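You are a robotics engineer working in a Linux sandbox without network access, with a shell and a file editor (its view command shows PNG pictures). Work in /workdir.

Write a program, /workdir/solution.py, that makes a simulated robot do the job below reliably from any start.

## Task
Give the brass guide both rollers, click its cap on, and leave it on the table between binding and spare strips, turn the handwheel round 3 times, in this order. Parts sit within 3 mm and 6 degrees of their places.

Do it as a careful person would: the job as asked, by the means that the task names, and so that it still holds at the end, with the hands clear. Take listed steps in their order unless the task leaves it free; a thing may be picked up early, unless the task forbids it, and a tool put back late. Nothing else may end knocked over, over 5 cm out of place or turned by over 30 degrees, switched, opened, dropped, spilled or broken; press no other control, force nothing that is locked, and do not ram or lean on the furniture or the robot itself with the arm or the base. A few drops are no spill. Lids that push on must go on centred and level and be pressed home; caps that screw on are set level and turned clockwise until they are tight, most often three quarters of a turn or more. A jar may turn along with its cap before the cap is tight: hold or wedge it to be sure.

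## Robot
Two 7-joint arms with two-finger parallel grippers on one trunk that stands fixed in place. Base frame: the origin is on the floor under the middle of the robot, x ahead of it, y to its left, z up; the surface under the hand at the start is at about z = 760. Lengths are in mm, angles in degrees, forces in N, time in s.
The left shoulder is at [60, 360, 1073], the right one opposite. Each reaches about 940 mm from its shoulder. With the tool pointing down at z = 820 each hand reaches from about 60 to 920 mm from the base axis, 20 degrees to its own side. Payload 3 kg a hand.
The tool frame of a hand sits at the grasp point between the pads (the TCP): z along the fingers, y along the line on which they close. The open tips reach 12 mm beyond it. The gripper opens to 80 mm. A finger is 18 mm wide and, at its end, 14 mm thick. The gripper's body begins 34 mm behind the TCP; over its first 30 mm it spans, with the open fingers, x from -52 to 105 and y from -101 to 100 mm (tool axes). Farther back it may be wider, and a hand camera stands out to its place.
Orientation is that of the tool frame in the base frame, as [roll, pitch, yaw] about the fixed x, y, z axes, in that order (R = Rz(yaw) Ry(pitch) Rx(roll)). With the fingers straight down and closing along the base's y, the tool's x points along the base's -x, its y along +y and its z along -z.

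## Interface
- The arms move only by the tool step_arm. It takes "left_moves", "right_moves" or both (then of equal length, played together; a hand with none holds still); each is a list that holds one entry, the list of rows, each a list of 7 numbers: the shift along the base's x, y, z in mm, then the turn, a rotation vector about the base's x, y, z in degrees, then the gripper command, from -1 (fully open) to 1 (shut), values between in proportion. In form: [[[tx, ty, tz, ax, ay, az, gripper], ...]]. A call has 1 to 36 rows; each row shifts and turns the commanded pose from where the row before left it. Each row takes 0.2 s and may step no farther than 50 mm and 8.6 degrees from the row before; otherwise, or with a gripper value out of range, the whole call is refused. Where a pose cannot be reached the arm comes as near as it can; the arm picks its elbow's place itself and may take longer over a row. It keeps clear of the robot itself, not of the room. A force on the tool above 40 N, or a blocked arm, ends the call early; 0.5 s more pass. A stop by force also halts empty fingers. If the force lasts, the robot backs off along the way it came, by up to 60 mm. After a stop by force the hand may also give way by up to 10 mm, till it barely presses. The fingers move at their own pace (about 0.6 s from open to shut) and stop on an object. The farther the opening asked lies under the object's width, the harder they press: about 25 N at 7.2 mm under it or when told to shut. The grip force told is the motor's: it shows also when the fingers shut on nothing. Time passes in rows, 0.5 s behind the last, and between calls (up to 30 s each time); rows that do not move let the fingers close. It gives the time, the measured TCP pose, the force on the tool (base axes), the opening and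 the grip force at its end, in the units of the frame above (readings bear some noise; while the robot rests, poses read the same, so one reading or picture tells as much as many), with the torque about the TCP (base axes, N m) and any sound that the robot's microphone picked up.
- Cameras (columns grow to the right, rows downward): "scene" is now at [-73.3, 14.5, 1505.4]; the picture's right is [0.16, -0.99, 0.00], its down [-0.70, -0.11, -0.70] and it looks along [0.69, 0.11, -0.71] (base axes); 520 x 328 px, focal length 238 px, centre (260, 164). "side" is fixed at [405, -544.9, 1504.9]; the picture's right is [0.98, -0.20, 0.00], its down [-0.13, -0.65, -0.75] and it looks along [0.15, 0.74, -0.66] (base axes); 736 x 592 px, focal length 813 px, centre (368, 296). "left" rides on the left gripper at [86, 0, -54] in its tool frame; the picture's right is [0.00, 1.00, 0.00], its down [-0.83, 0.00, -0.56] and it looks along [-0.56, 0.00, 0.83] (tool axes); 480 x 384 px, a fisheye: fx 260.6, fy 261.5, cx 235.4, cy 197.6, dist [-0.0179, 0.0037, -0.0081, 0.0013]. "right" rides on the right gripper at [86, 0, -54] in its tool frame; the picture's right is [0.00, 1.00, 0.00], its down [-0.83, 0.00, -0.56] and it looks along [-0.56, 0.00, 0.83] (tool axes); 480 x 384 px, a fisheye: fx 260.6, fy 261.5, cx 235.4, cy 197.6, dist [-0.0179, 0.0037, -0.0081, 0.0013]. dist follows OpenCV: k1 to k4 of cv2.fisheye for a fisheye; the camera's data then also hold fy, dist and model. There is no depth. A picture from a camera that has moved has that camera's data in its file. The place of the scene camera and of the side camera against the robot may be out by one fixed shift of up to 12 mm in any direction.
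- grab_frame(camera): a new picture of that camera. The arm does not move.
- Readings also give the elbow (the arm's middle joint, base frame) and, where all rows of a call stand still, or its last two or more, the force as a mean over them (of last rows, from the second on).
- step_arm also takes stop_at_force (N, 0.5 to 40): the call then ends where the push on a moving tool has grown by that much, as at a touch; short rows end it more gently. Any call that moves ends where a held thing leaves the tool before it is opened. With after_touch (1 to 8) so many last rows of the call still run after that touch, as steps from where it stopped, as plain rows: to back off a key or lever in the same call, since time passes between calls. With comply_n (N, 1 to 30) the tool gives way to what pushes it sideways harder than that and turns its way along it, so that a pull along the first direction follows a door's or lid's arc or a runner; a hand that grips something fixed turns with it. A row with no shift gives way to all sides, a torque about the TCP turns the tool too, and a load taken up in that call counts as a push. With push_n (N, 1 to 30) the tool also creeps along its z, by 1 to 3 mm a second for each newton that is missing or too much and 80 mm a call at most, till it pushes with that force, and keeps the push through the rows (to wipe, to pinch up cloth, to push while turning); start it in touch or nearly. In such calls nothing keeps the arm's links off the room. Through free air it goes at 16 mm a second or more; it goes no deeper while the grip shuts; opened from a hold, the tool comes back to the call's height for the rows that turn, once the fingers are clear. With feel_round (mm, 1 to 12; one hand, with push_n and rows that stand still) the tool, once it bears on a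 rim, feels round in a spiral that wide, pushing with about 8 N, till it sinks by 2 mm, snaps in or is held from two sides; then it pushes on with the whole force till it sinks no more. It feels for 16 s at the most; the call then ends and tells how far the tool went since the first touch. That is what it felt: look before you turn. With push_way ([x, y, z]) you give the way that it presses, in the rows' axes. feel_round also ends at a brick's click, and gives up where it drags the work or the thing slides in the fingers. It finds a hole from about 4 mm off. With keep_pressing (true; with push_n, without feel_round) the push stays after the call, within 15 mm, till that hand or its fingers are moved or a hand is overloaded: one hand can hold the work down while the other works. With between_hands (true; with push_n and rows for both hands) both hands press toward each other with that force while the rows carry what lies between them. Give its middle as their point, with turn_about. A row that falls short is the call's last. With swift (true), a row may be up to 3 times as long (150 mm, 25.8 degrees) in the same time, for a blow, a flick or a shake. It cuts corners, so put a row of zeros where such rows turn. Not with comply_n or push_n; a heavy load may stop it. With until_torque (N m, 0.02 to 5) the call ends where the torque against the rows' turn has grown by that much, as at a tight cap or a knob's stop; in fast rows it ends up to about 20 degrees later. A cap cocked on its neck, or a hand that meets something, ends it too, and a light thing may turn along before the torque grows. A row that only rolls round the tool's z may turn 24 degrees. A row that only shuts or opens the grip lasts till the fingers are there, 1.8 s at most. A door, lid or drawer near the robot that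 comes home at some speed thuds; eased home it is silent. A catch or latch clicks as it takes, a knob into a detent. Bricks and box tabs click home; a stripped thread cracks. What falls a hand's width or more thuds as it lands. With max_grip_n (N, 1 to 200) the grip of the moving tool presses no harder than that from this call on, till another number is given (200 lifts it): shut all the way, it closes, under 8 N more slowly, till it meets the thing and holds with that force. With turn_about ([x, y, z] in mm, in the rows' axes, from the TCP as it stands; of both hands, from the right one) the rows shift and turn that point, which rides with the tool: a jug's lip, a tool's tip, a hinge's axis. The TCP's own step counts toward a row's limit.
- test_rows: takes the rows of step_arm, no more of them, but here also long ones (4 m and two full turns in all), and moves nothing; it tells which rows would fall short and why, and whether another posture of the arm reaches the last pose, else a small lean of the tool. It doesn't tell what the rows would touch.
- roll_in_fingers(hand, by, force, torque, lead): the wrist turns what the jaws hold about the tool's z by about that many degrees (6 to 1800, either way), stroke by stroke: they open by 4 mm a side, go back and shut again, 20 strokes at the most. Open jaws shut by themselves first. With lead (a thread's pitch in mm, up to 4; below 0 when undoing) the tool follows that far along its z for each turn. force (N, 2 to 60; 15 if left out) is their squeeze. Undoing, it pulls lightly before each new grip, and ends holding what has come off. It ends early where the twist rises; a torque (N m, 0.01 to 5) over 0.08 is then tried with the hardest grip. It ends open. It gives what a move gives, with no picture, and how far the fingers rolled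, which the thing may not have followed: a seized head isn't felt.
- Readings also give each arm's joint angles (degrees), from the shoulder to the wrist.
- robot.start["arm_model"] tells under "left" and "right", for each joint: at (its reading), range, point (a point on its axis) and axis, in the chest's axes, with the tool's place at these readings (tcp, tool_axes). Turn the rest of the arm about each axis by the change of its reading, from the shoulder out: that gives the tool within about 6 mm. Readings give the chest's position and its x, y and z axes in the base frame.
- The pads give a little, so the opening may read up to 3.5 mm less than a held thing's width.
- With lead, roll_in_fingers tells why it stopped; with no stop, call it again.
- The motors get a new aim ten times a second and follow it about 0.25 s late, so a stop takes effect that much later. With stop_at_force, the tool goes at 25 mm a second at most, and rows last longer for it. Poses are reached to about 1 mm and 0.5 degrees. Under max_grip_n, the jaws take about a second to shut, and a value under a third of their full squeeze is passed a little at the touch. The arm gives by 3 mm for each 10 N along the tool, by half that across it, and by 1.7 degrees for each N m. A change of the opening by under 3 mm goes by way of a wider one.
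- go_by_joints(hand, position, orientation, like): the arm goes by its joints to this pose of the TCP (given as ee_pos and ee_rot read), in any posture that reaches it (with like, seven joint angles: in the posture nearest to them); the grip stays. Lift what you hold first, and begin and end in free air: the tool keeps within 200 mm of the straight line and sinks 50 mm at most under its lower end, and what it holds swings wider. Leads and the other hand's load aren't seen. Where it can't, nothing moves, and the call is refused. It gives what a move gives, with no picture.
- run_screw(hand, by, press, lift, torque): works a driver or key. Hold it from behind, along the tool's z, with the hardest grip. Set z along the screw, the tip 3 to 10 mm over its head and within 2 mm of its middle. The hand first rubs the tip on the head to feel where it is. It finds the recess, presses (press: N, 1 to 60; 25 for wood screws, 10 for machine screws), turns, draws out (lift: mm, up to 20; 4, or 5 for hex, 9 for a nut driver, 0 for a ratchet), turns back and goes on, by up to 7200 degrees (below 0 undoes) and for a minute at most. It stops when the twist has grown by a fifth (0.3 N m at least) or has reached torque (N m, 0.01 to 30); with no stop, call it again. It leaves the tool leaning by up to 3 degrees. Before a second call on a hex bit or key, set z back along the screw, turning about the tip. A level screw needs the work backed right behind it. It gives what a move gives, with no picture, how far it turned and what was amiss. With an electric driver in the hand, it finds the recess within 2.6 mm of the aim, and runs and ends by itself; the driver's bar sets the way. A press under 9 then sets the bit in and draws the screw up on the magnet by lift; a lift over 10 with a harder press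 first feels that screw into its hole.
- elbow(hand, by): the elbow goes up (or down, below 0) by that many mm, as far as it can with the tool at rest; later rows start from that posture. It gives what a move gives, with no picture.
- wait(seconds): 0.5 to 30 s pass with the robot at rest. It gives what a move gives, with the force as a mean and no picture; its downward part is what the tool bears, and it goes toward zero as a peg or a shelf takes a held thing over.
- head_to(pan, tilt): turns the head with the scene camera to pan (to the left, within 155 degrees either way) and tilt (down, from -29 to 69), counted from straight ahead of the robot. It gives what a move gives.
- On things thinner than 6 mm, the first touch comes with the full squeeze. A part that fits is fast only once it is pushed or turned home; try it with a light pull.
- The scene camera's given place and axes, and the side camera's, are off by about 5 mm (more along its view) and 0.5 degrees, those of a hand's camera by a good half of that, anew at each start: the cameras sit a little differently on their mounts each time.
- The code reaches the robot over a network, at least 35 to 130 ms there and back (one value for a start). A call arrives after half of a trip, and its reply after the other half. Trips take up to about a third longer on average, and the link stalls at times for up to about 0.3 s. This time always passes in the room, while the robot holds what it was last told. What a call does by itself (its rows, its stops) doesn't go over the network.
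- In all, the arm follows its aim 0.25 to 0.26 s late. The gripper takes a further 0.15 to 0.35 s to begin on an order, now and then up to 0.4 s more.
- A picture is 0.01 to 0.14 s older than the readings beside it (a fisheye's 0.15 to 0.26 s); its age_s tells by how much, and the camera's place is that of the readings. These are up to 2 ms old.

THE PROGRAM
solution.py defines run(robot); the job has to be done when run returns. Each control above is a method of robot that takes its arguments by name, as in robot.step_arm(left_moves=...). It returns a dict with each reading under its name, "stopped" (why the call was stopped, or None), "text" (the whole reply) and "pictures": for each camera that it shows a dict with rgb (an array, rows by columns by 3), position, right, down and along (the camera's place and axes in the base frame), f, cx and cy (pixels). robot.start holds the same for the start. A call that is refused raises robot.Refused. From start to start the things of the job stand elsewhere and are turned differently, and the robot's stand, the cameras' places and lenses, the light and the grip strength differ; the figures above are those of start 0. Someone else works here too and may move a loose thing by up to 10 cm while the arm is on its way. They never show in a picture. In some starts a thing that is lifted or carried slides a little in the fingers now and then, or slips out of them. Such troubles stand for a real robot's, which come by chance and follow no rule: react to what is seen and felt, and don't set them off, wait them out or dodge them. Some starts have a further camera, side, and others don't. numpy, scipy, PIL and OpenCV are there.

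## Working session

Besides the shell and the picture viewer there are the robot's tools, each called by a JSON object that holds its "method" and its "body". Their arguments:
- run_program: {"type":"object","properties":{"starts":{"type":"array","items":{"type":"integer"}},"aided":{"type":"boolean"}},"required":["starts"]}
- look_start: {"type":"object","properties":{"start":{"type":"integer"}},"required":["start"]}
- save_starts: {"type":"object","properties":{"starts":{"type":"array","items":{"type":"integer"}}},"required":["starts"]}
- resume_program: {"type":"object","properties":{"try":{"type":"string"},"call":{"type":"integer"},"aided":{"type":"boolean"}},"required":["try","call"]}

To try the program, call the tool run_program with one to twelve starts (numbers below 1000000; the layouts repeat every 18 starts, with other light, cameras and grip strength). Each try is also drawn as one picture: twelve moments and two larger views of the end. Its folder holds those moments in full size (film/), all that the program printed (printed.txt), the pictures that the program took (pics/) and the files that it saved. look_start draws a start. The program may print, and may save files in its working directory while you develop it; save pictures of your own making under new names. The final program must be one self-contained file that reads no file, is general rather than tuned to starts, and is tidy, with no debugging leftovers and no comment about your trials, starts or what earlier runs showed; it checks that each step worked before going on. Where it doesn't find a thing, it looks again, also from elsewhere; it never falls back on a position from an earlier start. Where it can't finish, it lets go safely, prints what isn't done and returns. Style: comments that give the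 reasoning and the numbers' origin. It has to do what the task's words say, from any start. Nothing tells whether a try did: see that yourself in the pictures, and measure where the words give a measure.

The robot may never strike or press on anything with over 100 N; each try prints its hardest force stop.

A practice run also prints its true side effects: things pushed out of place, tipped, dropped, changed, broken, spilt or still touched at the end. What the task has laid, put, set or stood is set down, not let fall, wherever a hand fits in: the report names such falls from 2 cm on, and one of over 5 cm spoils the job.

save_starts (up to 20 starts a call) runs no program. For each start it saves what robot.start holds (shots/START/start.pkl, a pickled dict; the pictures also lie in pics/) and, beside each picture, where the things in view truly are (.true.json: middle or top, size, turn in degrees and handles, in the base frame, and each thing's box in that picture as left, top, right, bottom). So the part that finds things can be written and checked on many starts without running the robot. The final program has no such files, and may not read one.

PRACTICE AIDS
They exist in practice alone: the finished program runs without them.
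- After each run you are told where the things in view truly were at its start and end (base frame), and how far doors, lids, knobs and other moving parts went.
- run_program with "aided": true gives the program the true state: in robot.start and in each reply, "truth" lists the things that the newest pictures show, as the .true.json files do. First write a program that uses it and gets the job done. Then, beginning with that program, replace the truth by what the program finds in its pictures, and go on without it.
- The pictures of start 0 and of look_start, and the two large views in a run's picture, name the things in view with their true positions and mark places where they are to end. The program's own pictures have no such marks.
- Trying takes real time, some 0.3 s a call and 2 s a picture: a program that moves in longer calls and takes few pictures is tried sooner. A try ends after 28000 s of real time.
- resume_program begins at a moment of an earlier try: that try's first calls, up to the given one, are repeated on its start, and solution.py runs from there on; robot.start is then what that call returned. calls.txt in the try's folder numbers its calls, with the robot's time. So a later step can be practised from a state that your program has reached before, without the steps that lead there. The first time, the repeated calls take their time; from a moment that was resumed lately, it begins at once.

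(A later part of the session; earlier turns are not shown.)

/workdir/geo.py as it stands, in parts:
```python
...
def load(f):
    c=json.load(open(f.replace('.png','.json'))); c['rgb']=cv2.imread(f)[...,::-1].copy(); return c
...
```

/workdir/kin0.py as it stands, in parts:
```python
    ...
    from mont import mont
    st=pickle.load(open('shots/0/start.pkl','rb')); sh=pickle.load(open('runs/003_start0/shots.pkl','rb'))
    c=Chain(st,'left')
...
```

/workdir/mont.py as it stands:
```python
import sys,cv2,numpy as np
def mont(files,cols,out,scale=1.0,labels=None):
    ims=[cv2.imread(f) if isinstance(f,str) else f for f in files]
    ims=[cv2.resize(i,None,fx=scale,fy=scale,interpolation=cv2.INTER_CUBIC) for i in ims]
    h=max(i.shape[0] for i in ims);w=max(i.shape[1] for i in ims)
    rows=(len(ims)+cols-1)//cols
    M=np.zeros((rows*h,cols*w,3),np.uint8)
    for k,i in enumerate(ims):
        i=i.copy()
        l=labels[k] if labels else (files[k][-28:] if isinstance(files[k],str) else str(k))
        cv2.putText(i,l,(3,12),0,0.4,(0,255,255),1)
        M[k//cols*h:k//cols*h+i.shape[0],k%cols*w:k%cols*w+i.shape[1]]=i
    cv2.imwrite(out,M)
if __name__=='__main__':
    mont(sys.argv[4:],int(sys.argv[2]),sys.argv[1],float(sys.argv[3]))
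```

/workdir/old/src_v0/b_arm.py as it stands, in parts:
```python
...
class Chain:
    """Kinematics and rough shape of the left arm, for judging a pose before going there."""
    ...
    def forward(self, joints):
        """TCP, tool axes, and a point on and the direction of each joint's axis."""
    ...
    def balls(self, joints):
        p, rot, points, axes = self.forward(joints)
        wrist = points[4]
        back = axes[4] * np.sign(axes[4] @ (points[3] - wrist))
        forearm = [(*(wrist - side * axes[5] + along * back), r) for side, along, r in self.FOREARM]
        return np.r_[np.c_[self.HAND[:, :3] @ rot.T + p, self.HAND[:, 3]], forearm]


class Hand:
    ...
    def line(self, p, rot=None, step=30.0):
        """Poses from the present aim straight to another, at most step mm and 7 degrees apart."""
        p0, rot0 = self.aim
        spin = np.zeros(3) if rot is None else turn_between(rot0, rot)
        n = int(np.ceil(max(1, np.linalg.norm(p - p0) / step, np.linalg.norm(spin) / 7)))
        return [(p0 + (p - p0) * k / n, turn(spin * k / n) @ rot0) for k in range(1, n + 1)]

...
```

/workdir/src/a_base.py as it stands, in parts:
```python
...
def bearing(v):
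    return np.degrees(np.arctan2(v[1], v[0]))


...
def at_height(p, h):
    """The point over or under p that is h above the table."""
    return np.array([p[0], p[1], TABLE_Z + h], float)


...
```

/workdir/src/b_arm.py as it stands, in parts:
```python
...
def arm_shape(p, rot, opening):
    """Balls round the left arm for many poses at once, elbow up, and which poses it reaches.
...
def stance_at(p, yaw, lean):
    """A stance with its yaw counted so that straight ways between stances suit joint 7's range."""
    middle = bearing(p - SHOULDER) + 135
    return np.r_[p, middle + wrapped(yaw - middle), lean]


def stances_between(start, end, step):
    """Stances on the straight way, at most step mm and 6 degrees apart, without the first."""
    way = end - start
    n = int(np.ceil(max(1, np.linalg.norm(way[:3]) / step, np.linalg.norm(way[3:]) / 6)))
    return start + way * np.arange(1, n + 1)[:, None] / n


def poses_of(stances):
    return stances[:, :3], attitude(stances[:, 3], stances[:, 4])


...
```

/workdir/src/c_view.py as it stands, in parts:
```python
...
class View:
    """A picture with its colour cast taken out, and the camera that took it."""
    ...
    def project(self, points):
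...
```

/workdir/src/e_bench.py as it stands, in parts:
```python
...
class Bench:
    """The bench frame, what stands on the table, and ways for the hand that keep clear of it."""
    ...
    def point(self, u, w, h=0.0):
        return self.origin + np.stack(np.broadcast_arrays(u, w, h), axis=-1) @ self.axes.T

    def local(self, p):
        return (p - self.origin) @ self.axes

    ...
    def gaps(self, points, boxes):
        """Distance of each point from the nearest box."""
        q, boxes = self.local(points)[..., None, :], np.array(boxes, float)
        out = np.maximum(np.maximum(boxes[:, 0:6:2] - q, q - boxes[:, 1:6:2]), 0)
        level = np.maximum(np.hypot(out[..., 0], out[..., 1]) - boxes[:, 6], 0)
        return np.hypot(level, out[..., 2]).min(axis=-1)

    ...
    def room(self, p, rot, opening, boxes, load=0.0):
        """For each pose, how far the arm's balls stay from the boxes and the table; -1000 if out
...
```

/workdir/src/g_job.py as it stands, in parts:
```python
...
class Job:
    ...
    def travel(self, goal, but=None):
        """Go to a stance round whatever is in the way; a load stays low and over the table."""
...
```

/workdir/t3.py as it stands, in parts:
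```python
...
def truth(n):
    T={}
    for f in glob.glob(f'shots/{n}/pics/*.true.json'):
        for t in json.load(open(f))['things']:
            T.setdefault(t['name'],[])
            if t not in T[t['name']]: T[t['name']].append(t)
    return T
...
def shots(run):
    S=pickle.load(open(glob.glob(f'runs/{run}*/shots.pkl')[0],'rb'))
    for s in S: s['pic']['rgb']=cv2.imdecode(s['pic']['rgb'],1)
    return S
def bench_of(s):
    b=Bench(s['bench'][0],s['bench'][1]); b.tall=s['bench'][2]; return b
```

```bash
cd /workdir && grep -E "elbow" runs/014_start106/log.txt | cut -c1-200 | sed -n '1,3p;8,9p;14,17p;24,40p'; tail -8 runs/014_start107/log.txt | cut -c1-260; tail -5 runs/014_start107/calls.txt; ls runs/014_start107/film
```

```text
  elbow [ 29.  24.  21.  68.  -8. 104.   4.] [ 29.  24.  21.  68.  -8. 104.   4.] [0. 0. 0.] [0.  0.2 0. ] 2.1 None 
[4 t19]  elbow [ 11.   8.  14. 136.   5.  25. -24.] [ 11.   8.  14. 136.   5.  25. -24.] [0. 0. 0.] [ 0.  -0.1  0.2] 2.2 None 
[5 t23]  elbow [  1.  18.  10. 120.   7.  32. -40.] [  1.  18.  10. 120.   7.  32. -40.] [0. 0. 0.] [ 0.  -0.1  0. ] 2.2 None 
[10 t48]  elbow [ 43.  29. -12. 120.  11.  32.  83.] [ 43.  29. -12. 120.  11.  32.  83.] [0. 0. 0.] [0.  0.  0.1] 2.2 None 
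[11 t55]  elbow [ 28.  41.   6.  93. -10.  76.  -7.] [ 28.  41.   6.  93. -10.  76.  -7.] [0. 0. 0.] [0. 0. 0.] 2.1 None 
  elbow [ 29.  30.   8. 124.  -9.  26.  -0.] [ 29.  30.   8. 124.  -9.  26.  -0.] [0. 0. 0.] [0. 0. 0.] 1.7 None 
  elbow [ 17.  32.   8. 117.  -8.  32. -15.] [ 17.  32.   8. 117.  -8.  32. -15.] [0. 0. 0.] [0. 0. 0.] 1.1 None 
  elbow [ 29.  38.   9. 108. -10.  35.  -1.] [ 29.  38.   9. 108. -10.  35.  -1.] [0. 0. 0.] [ 0.   0.  -0.1] 1.1 None 
  elbow [ 15.  31.   9. 117.  -8.  33. -16.] [ 15.  31.   9. 117.  -8.  33. -16.] [0. 0. 0.] [ 0.   0.  -0.1] 1.4 None 
  elbow [ 35.  32.   8.  90. -52.  67. -69.] [ 35.  32.   8.  90. -52.  67. -69.] [0. 0. 0.] [ 0.  -0.1  0.2] 1.4 None 
  elbow [ 45.  40.  -8.  80. -66.  72. -66.] [ 45.  40.  -8.  80. -66.  72. -66.] [0. 0. 0.] [0. 0. 0.] 1.2 None 
[46 t305]  elbow [ 40.  39.   2.  78. -47.  68. -73.] [ 40.  39.   2.  78. -47.  68. -73.] [0. 0. 0.] [0.  0.1 0.2] 1.0 None 
  elbow [ 40.  31.   2.  90. -48.  65. -70.] [ 40.  31.   2.  90. -48.  65. -70.] [0. 0. 0.] [0. 0. 0.] 1.2 None 
  elbow [ 50.  40. -14.  80. -62.  69. -67.] [ 50.  40. -14.  80. -62.  69. -67.] [0. 0. 0.] [ 0.   0.  -0.1] 1.2 None 
[48 t375]  elbow [ 44.  40.  -5.  77. -43.  67. -75.] [ 45.  40.  -5.  77. -43.  67. -75.] [0. 0. 0.] [0.  0.  0.2] 1.1 None 
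  elbow [ 45.  32.  -5.  90. -45.  63. -71.] [ 45.  32.  -5.  90. -45.  63. -71.] [0. 0. 0.] [ 0.  -0.1  0.1] 1.4 None 
  elbow [ 54.  41. -21.  81. -58.  67. -68.] [ 54.  41. -21.  81. -58.  67. -68.] [0. 0. 0.] [ 0.   0.  -0.1] 1.1 None 
[50 t444]  elbow [ 49.  40. -10.  78. -39.  65. -77.] [ 49.  40. -10.  78. -39.  65. -77.] [0. 0. 0.] [-0.1 -0.1  0. ] 1.0 None 
  elbow [ 49.  30. -11.  88. -41.  66. -76.] [ 49.  30. -11.  88. -41.  66. -76.] [-2.  -1.1 -1.2] [0. 0. 0.] 1.1 None 
 travel [ 363. -135.   57.] [135.09 -12.  ] [ -6.  54.  -2.  75.  17.  44. -64.]
[36 t197]  load guide off [-0.59  0.15 -0.04] tilt [ 1.71 -2.84 -0.35] s0.82 w 14.7 F [ 0.13  0.44 -1.09]
  sink True [-0.11 -0.14  3.8 ] z 801.7 [-0.3  0.1 -0.5]
[37 t206]  sight guide3[823.99 439.9 ]s0.79 moved [0.22 0.31]
  elbow [ -6.  54.  -2.  75.  16.  46. -63.] [ -6.  54.  -2.  75.  16.  46. -63.] [0. 0. 0.] [0. 0. 0.] 2.8 None 
  follow stopped in row 14 (left hand): the force on the tool passed its limit at 42 N (the readings are from after the [] [656.2 207.9 981.5] [ 5.3  4.5 -0.6] 79.9
  !! travel stopped in row 14 (left hand): the force on the tool passed its limit at 42 N (the readings are from after the stop); the commanded pose is now the measured one
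  !! measure_wheel stopped in row 14 (left hand): the force on the tool passed its limit at 42 N (the readings are from after the stop); the commanded pose is now the measured one
136 205.7 s grab_frame
137 207.2 s step_arm
138 208.1 s step_arm
139 210.9 s elbow
140 214.3 s step_arm
00_0s.png
01_17s.png
02_27s.png
03_50s.png
04_70s.png
05_89s.png
06_101s.png
07_119s.png
08_142s.png
09_167s.png
10_185s.png
11_214s.png
```

View /workdir/runs/014_start107/film.png

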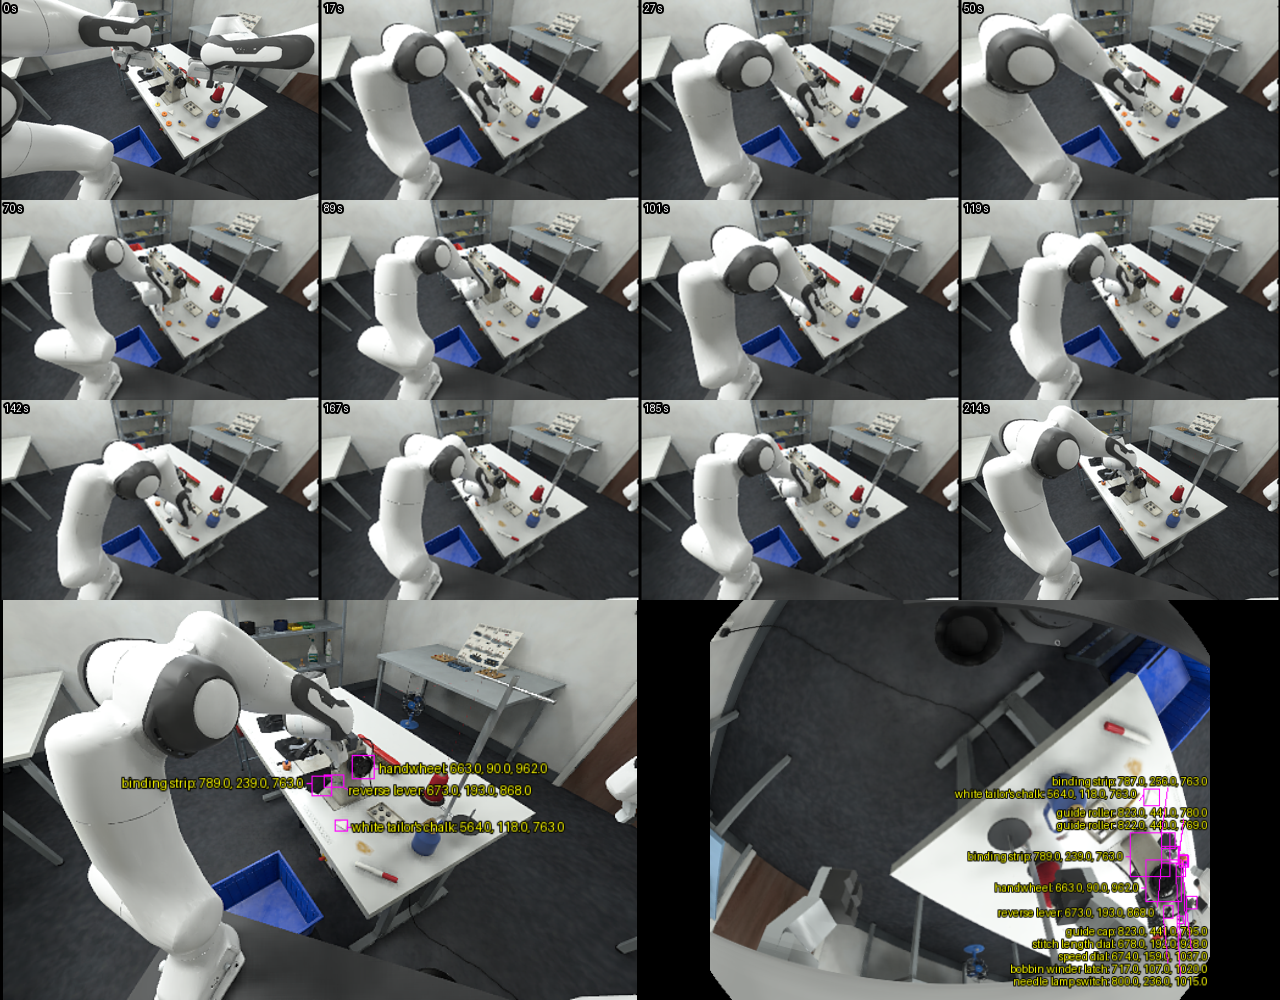

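```bash
cd /workdir && sed -n '/^class Chain/,/^class Hand/p' old/src_v0/b_arm.py | head -70; cat > t11.py <<'E'
from t3 import *
np.set_printoptions(precision=1,suppress=True,linewidth=220)
S=shots('014_start107'); s=S[-1]; b=bench_of(s)
st=stance_at(s['p'],bearing(s['rot'][:,1])+90,np.degrees(np.arctan2(s['rot'][2,0],-s['rot'][2,2]))); print(st,b.local(st[:3]))
print(b.room(*poses_of(st[None]),26,b.tall))
for dz in range(-30,40,10): print(dz,b.room(*poses_of(st[None]+[0,0,dz,0,0]),80,b.tall))
E
python3 t11.py
```

```text
class Chain:
    """Kinematics and rough shape of the left arm, for judging a pose before going there."""

    # Balls (x, y, z, radius) in tool axes round the gripper's body, the last two links and the
    # camera with its stalk, sized from pictures of the arm.
    HAND = np.array([(0, y, z, 27) for y in (-76, -40, 0, 40, 76) for z in (-60, -85)]
                    + [(0, 0, -115, 44), (0, 0, -150, 46), (0, 50, -125, 36), (0, -50, -125, 36),
                       (0, 0, -200, 50), (0, 0, -243, 50), (92, 0, -64, 24), (50, 0, -85, 16)], float)
    # The forearm passes the wrist on one side: (sideways, toward the elbow, radius).
    FOREARM = ((0, 0, 56), (80, 0, 52), (85, 70, 45), (60, 140, 48), (30, 200, 58), (0, 280, 60))

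    def __init__(self, start):
        model = start["arm_model"]["left"]
        chest, origin = np.array(start["chest axes"]).T, np.array(start["chest position"])
        self.known = np.array(model["at"])
        self.limits = np.array(model["range"])
        self.points = np.array(model["point"]) @ chest.T + origin
        self.axes = unit(np.array(model["axis"]) @ chest.T)
        self.tcp = chest @ model["tcp"] + origin
        self.tool = chest @ np.array(model["tool_axes"]).T
        self.shoulder = self.points[0]

    def forward(self, joints):
        """TCP, tool axes, and a point on and the direction of each joint's axis."""
        rot, shift, points, axes = np.eye(3), np.zeros(3), [], []
        for p, a, m in zip(self.points, self.axes, turn(self.axes * (joints - self.known)[:, None])):
            points.append(rot @ p + shift)
            axes.append(rot @ a)
            shift, rot = rot @ (p - m @ p) + shift, rot @ m
        return rot @ self.tcp + shift, rot @ self.tool, np.array(points), np.array(axes)

    def solve(self, p, rot, joints):
        """Joints for a pose by damped least squares from the given ones; None if out of reach."""
        lever = 200.0                     # weighs a radian against a mm: the length of the hand
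        for _ in range(30):
            at, tool, points, axes = self.forward(joints)
            miss = np.r_[p - at, lever * np.radians(turn_between(tool, rot))]
            if np.linalg.norm(miss) < 0.5:
                return joints
            jac = np.r_[np.cross(axes, at - points).T, lever * axes.T]
            step = np.degrees(jac.T @ np.linalg.solve(jac @ jac.T + 100 * np.eye(6), miss))
            joints = np.clip(joints + step * min(1, 20 / abs(step).max()),
                             self.limits[:, 0] + 4, self.limits[:, 1] - 4)
        return None

    def plain_posture(self, p, yaw, lean):
        """Joints for a pose with the elbow up and the wrist unflipped; None if there are none."""
        toward = bearing(p - self.shoulder)
        joints = self.solve(p, attitude(yaw, lean),
                            np.array([-toward, 35, 0, 100, 0, 45, yaw - 180 - toward], float))
        # The wrist flips over as joint 6 passes zero, and the elbow is straight at 27 degrees.
        return joints if joints is not None and joints[5] > 10 and joints[3] > 45 else None

    def balls(self, joints):
        p, rot, points, axes = self.forward(joints)
        wrist = points[4]
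        back = axes[4] * np.sign(axes[4] @ (points[3] - wrist))
        forearm = [(*(wrist - side * axes[5] + along * back), r) for side, along, r in self.FOREARM]
        return np.r_[np.c_[self.HAND[:, :3] @ rot.T + p, self.HAND[:, 3]], forearm]


class Hand:
[824.4 439.8 829.  135.  -12. ] [ 363.6 -134.7   69. ]
[31.6]
-30 [31.6]
-20 [31.6]
-10 [31.6]
0 [31.6]
10 [31.6]
20 [31.6]
30 [31.6]
```

```bash
cd /workdir && cat >> t11.py <<'E'
class R: pass
class H:
    stance=st; width=80.
    def raise_elbow(self): pass
    def go(self,s,step):
        w=stances_between(self.stance,s,step); self.stance=s
        r=b.room(*poses_of(w),80,b.tall)
        for k,(x,y) in enumerate(zip(w,r)): print(k+1,b.local(x[:3]),x,round(y,1))
j=Job.__new__(Job); j.hand=H(); j.bench=b; j.load=None; j.parts=[]; j.felt=[]
j.travel(stance_at(b.point(-72,10,235),b.yaw,42))
E
python3 t11.py | tail -32
```

```text
5 [ 237.6 -113.9  133.2] [750.1 335.9 893.2 135.  -12. ] 29.8
6 [ 212.4 -109.8  146. ] [735.3 315.1 906.  135.  -12. ] 22.2
7 [ 187.2 -105.6  158.8] [720.4 294.4 918.8 135.  -12. ] 17.3
8 [ 162.  -101.5  171.7] [705.6 273.6 931.7 135.  -12. ] 17.1
9 [136.8 -97.3 184.5] [690.7 252.8 944.5 135.  -12. ] 12.8
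10 [111.6 -93.2 197.3] [675.9 232.  957.3 135.1 -12. ] 8.7
11 [ 86.4 -89.  210.2] [661.  211.2 970.2 135.1 -12. ] 10.7
12 [ 61.2 -84.9 223. ] [646.2 190.5 983.  135.1 -12. ] 10.3
13 [ 36.  -80.7 235.8] [631.3 169.7 995.8 135.1 -12. ] 6.2
14 [ 10.8 -76.6 248.7] [ 616.5  148.9 1008.7  135.1  -12. ] 2.0
15 [-14.4 -72.4 261.5] [ 601.6  128.1 1021.5  135.1  -12. ] 0.1
16 [-39.6 -68.3 274.3] [ 586.8  107.4 1034.3  135.1  -12. ] 3.1
17 [-64.8 -64.1 287.2] [ 571.9   86.6 1047.2  135.1  -12. ] 16.0
18 [-90. -60. 300.] [ 557.1   65.8 1060.   135.1  -12. ] 38.4
1 [-89.  -56.1 296.4] [ 560.5   63.8 1056.4  130.1   -9. ] 32.6
2 [-88.  -52.2 292.8] [ 564.    61.7 1052.8  125.1   -6. ] 29.7
3 [-87.  -48.3 289.2] [ 567.5   59.7 1049.2  120.1   -3. ] 28.0
4 [-86.  -44.4 285.6] [ 570.9   57.7 1045.6  115.1    0. ] 27.2
5 [-85.  -40.6 281.9] [ 574.4   55.6 1041.9  110.1    3. ] 27.4
6 [-84.  -36.7 278.3] [ 577.8   53.6 1038.3  105.1    6. ] 28.8
7 [-83.  -32.8 274.7] [ 581.3   51.5 1034.7  100.1    9. ] 29.0
8 [-82.  -28.9 271.1] [ 584.8   49.5 1031.1   95.1   12. ] 27.8
9 [-81.  -25.  267.5] [ 588.2   47.5 1027.5   90.1   15. ] 27.1
10 [-80.  -21.1 263.9] [ 591.7   45.4 1023.9   85.1   18. ] 27.0
11 [-79.  -17.2 260.3] [ 595.1   43.4 1020.3   80.1   21. ] 27.5
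12 [-78.  -13.3 256.7] [ 598.6   41.4 1016.7   75.1   24. ] 28.7
13 [-77.   -9.4 253.1] [ 602.1   39.3 1013.1   70.1   27. ] 30.4
14 [-76.   -5.6 249.4] [ 605.5   37.3 1009.4   65.1   30. ] 32.6
15 [-75.   -1.7 245.8] [ 609.    35.3 1005.8   60.1   33. ] 35.3
16 [-74.    2.2 242.2] [ 612.4   33.2 1002.2   55.1   36. ] 38.5
17 [-73.    6.1 238.6] [615.9  31.2 998.6  50.1  39. ] 42.1
18 [-72.  10. 235.] [619.4  29.1 995.   45.1  42. ] 44.0
```

View /workdir/runs/014_start107/film/11_214s.png

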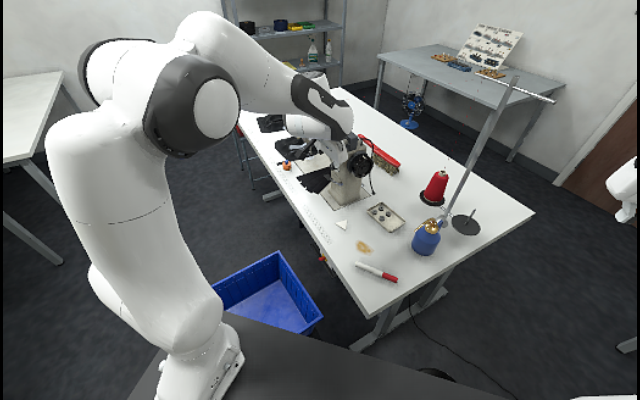

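```bash
cd /workdir && cat > t12.py <<'E'
from t3 import *
np.set_printoptions(precision=0,suppress=True,linewidth=220)
seen={}
for n in range(18):
    T=truth(n); B=Bench(at_height(T['handwheel'][0]['pivot'],0),45.)
    for name,ts in T.items():
        t=ts[0]
        if name not in seen and 'centre' in t: seen[name]=(B.local(np.array(t['centre'])),t.get('size'),[B.local(np.array(h)) for h in t.get('handles',[])])
for k,v in seen.items(): print(k,*v)
import pickle
from mont import mont
ims=[]
for n in range(18):
    s=pickle.load(open(f'shots/{n}/start.pkl','rb'))
    if 'side' not in s['pictures']: continue
    v=View(s['pictures']['side']); raw=np.asarray(s['pictures']['side']['rgb'])
    for h in ('left','right'):
        p=np.array(s[h+'_ee_pos']); R=Rotation.from_euler('xyz',s[h+'_ee_rot'],degrees=True).as_matrix()
        c=v.project(p-80*R[:,2])
        if not(60<c[0]<676 and 50<c[1]<540): continue
        z=2; im=cv2.resize(raw,None,fx=z,fy=z,interpolation=cv2.INTER_CUBIC)
        for x in (-52,105):
            for zz in (-34,-64):
                a,b=v.project(p+np.array([(x,-101,zz),(x,100,zz)])@R.T)*z; cv2.line(im,tuple(map(int,a)),tuple(map(int,b)),(255,0,0),1)
        im=cv2.copyMakeBorder(im,300,300,300,300,0); cx,cy=int(c[0]*z)+300,int(c[1]*z)+300
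        ims.append(im[cy-200:cy+200,cx-200:cx+200].copy())
print(len(ims)); mont(ims[:6],3,'v/a.png',1.0)
E
python3 t12.py
```

```text
brass guide [  54. -131.   17.] [40.0, 40.0, 35.0] []
guide roller [ -52. -158.    5.] [40.0, 40.0, 11.0] []
guide cap [-95. -17.   8.] [16.0, 16.0, 16.0] []
handwheel [  2.  -1. 202.] None [array([ -2.,  -1., 202.])]
bobbin winder latch [ 52.  25. 260.] None [array([ 44.,  20., 264.])]
speed dial [ 59. -41. 277.] None [array([ 59., -42., 277.])]
bobbin winder spindle [ 85.  20. 254.] None []
counter reset button [ 96. -35. 265.] None [array([ 96., -38., 265.])]
red thread cone [-145.  234.  130.] [68.0, 68.0, 120.0] []
stitch length dial [ 85. -62. 168.] None [array([ 85., -62., 168.])]
needle lamp switch [202.  -6. 255.] None [array([202.,  -6., 258.])]
oil can [-270.   64.   93.] [186.0, 78.0, 186.0] [array([-255.,  154.,   60.])]
reverse lever [ 83. -66. 108.] None [array([102., -72., 111.])]
empty bobbin [-100.   47.    8.] [21.0, 18.0, 9.0] []
stitch button [122. -35. 265.] None [array([122., -38., 265.])]
upper tension knob [370. -59. 250.] None [array([369., -59., 250.])]
thread take-up lever [402. -41. 241.] None []
marker cap [-303.  -85.    8.] [18.0, 22.0, 47.0] []
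red bobbin [-94.  83.   8.] [21.0, 18.0, 9.0] []
marker pen [-262. -115.    9.] [18.0, 18.0, 122.0] []
bobbin tray [-100.   64.    8.] [130.0, 85.0, 16.0] []
white bobbin [-59.  42.   8.] [21.0, 18.0, 9.0] []
lower tension knob [371. -66. 145.] None [array([371., -64., 145.])]
16
```

View /workdir/v/a.png

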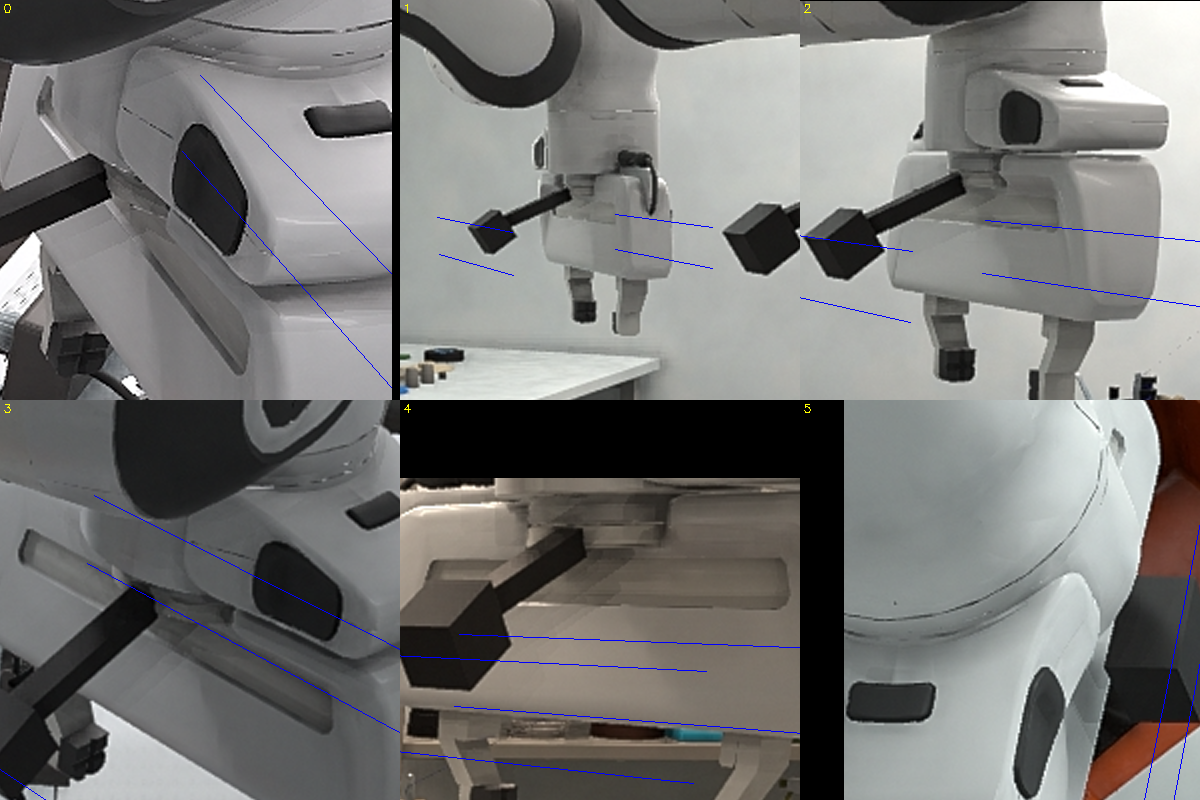

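```bash
cd /workdir && cat > chain.py <<'E'
from t3 import *
import re
_s=open('old/src_v0/b_arm.py').read(); exec(_s[_s.index('class Chain'):_s.index('class Hand')])
C=Chain(pickle.load(open('shots/0/start.pkl','rb')))
def joints_of(run):
    out=[]
    for l in open(glob.glob(f'runs/{run}*/log.txt')[0]):
        m=re.search(r' travel \[.*?\] \[.*?\] \[(.*?)\]',l)
        if m: out.append(np.array(m.group(1).split(),float))
    return out
if __name__=='__main__':
    import sys
    np.set_printoptions(precision=0,suppress=True,linewidth=220)
    for run in sys.argv[1:]:
        n=int(run.split('start')[1]); B=Bench(at_height(truth(n%18)['handwheel'][0]['pivot'],0),45.)
        dev=[];rm=[]
        for j in joints_of(run):
            p,R,_,_=C.forward(j); b=C.balls(j)[-6:]
            c,r,ok=arm_shape(p[None],R[None],54)
            d=np.linalg.norm(c[0,-6:]-b[:,:3],axis=1); dev.append(d[:4].max())
            rm.append((B.gaps(b[:,:3],B.tall)-b[:,3]).min())
        print(run,'dev',np.array(dev),'\n   min real room',np.array(sorted(rm)[:5]))
E
python3 chain.py 013_start100 013_start104 014_start106 014_start107
```

```text
013_start100 dev [ 1. 10. 37. 18.  0. 13. 15.  0.  8. 33. 13.  3. 16.  9.  1. 14.  0.  5.  2.  6.  4.  6. 35.  0. 31. 39. 39. 40. 27. 37. 34. 25. 29. 26. 18. 24. 21. 11.] 
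   min real room [ 70.  78.  82. 109. 127.]
013_start104 dev [  1.  10.  34.  15.   3.  17.   0.   1.   8.   8.  26.  40.   1.  33.  21.  14.  16.  87. 123.   3.  66.  35.  46.  24.  21.  28.  32.  31.  40.  46.  42.  54.  47.  47.  34.] 
   min real room [ 31.  73.  93.  97. 112.]
014_start106 dev [ 8. 11.  6. 34. 13.  7. 22. 10. 10.  6.  8.  5. 17. 15. 19. 15. 23. 40. 13. 82.  2.  9.  9.  1.  2.  2.  7.  6.  6. 13. 12. 13.  0.] 
   min real room [ 77.  77.  83. 127. 144.]
014_start107 dev [ 5. 17.  4.  9. 21.  0.  0.  2. 10. 42. 16. 18. 22. 15. 18. 23.  7.  4.] 
   min real room [45. 73. 74. 76. 87.]
```

```bash
cd /workdir && grep -n "19[0-3]\.[0-9] s" runs/013_start104/calls.txt; cat > solution.py <<'E'
import numpy as np
def run(robot):
    def show(tag,r):
        print(tag,r['t'],np.round(r['left_joint angles']),r['left_elbow'],r['left_ee_pos'],r['left_ee_rot'],r.get('stopped'),[l for l in r['text'].splitlines() if 'elbow' in l and not l.startswith(('left_','right_'))])
    r=robot.start; show('start',r)
    for by in (150,20,5,-20,150):
        try: r=robot.elbow(hand='left',by=by); show(by,r)
        except robot.Refused as e: print('refused',e)
    r=robot.step_arm(left_moves=[[[0,0,15,0,0,0,-1]]*4]); show('up',r)
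    j=np.array(r['left_joint angles']); like=j.copy(); like[0]+=like[2]*0.7; like[2]=0; like[4]=0
    try:
        r=robot.go_by_joints(hand='left',position=list(r['left_ee_pos']),orientation=list(r['left_ee_rot']),like=like.tolist()); show('joints',r)
    except robot.Refused as e: print('refused',e)
E
```

```text
107:107 191.9 s step_arm
108:108 192.0 s grab_frame
109:109 193.3 s step_arm
```

{"method": "resume_program", "body": {"try": "013_start104", "call": 108}}

```text
start 104: the program ran to its end; ended at 199 s after 7 calls; force stops 0; side effects: none; picture: runs/015_start104/film.png
truly, at the start (base frame, mm): table between binding and spare strips top [820.0, 368.0, 760.0], turned -135.0 degrees; brass guide middle [576.0, 143.0, 777.0], turned -160.0 degrees; guide roller middle [502.0, 93.0, 765.0], turned -136.0 degrees; guide roller middle [443.0, 9.0, 765.0], turned -108.0 degrees; guide cap middle [610.0, 2.0, 768.0], turned -156.0 degrees; handwheel middle [663.0, 20.0, 962.0], turned to 0.0 degrees (shut 0.0, open 360.0); stitch button middle [723.0, 129.0, 1025.0], slid to -0.0 (shut 0.0, open 3.0); counter reset button middle [704.0, 110.0, 1025.0], slid to -0.0 (shut 0.0, open 3.0); speed dial middle [674.0, 88.0, 1037.0], turned to 0.0 degrees (shut -90.0, open 90.0); needle lamp switch middle [800.0, 165.0, 1015.0], turned to -40.0 degrees (shut -40.0, open 40.0); bobbin winder latch middle [717.0, 37.0, 1020.0], turned to -35.0 degrees (shut -35.0, open 10.0); upper tension knob middle [881.0, 320.0, 1010.0], turned to 0.0 degrees (shut -150.0, open 150.0); stitch length dial middle [678.0, 121.0, 928.0], turned to -15.0 degrees (shut -105.0, open 105.0); oil can middle [516.0, -219.0, 853.0], turned -35.0 degrees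; bobbin winder spindle middle [736.0, 63.0, 1014.0], turned to 0.0 degrees (shut 0.0, open 360.0); red thread cone middle [725.0, -251.0, 890.0], turned -135.0 degrees
truly, at the end (base frame, mm): table between binding and spare strips top [820.0, 368.0, 760.0], turned -135.0 degrees; brass guide middle [576.0, 142.0, 777.0], turned -160.0 degrees; guide roller middle [576.0, 141.0, 769.0], turned -166.0 degrees; guide roller middle [576.0, 142.0, 780.0], turned -110.0 degrees; guide cap middle [576.0, 142.0, 795.0], turned -128.0 degrees; handwheel middle [663.0, 20.0, 962.0], turned to 0.0 degrees (shut 0.0, open 360.0); lower tension knob middle [877.0, 327.0, 905.0], turned to 0.0 degrees (shut -150.0, open 150.0); needle bar middle [945.0, 310.0, 846.0], slid to 0.0 (shut -1.0, open 34.0); binding strip at the needle middle [901.0, 352.0, 762.0]; needle lamp switch middle [800.0, 165.0, 1015.0], turned to -40.0 degrees (shut -40.0, open 40.0); foot pressure knob middle [962.0, 295.0, 1048.0], turned to 0.0 degrees (shut -180.0, open 180.0); binding strip middle [829.0, 226.0, 761.0]; presser foot middle [955.0, 299.0, 794.0], slid to 1.6 (shut 0.0, open 14.0); binding strip middle [804.0, 206.0, 762.0]; walking foot middle [948.0, 307.0, 780.0], slid to -0.0 (shut -10.0, open 10.0); binding strip middle [823.0, 209.0, 762.0]
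truly, parts that move: handwheel turns from 0 (shut) to 360 (open) degrees: 0 at the start, 0 to 0 on the way, 0 at the end; stitch button slides from 0 (shut) to 3 (open) mm: -0 at the start, -0 to -0 on the way, -0 at the end; counter reset button slides from 0 (shut) to 3 (open) mm: -0 at the start, -0 to -0 on the way, -0 at the end; speed dial turns from -90 (shut) to 90 (open) degrees: 0 at the start, 0 to 0 on the way, 0 at the end; needle lamp switch turns from -40 (shut) to 40 (open) degrees: -40 at the start, -40 to -40 on the way, -40 at the end; bobbin winder latch turns from -35 (shut) to 10 (open) degrees: -35 at the start, -35 to -35 on the way, -35 at the end; upper tension knob turns from -150 (shut) to 150 (open) degrees: 0 at the start, 0 to 0 on the way, 0 at the end; stitch length dial turns from -105 (shut) to 105 (open) degrees: -15 at the start, -15 to -15 on the way, -15 at the end
start 190.1 [ 32.  43. -40.  98.  45.  42. -44.] [311.9, 264.1, 1257.6] [764.0, 385.4, 884.7] [179.8, 12.3, 165.3] None []
150 191.7 [  8.  36. -12. 100.  18.  34. -29.] [308.5, 339.8, 1282.5] [764.3, 385.7, 884.7] [179.9, 12.3, 165.4] None []
20 192.5 [  8.  36. -12. 100.  18.  34. -29.] [308.5, 339.8, 1282.5] [764.4, 385.6, 884.9] [-180.0, 12.3, 165.4] None []
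5 193.4 [  8.  36. -12. 100.  18.  34. -29.] [308.5, 339.8, 1282.5] [764.3, 385.6, 884.8] [-180.0, 12.3, 165.4] None []
-20 194.8 [ 28.  41. -35.  98.  40.  40. -42.] [312.4, 280.7, 1267.7] [763.7, 384.7, 884.2] [-179.9, 12.4, 165.4] None []
150 196.1 [ 12.  36. -15. 100.  22.  35. -31.] [310.3, 333.0, 1279.7] [763.8, 385.8, 884.5] [179.9, 12.3, 165.4] None []
up 197.5 [ 13.  30. -17. 100.  19.  40. -29.] [289.6, 332.7, 1306.4] [763.7, 384.6, 944.2] [-180.0, 12.4, 165.4] None []
joints 198.7 [ -1.  29.  -2. 100.   7.  39. -22.] [285.1, 367.3, 1310.2] [763.7, 384.6, 944.0] [179.9, 12.4, 165.4] None []
```

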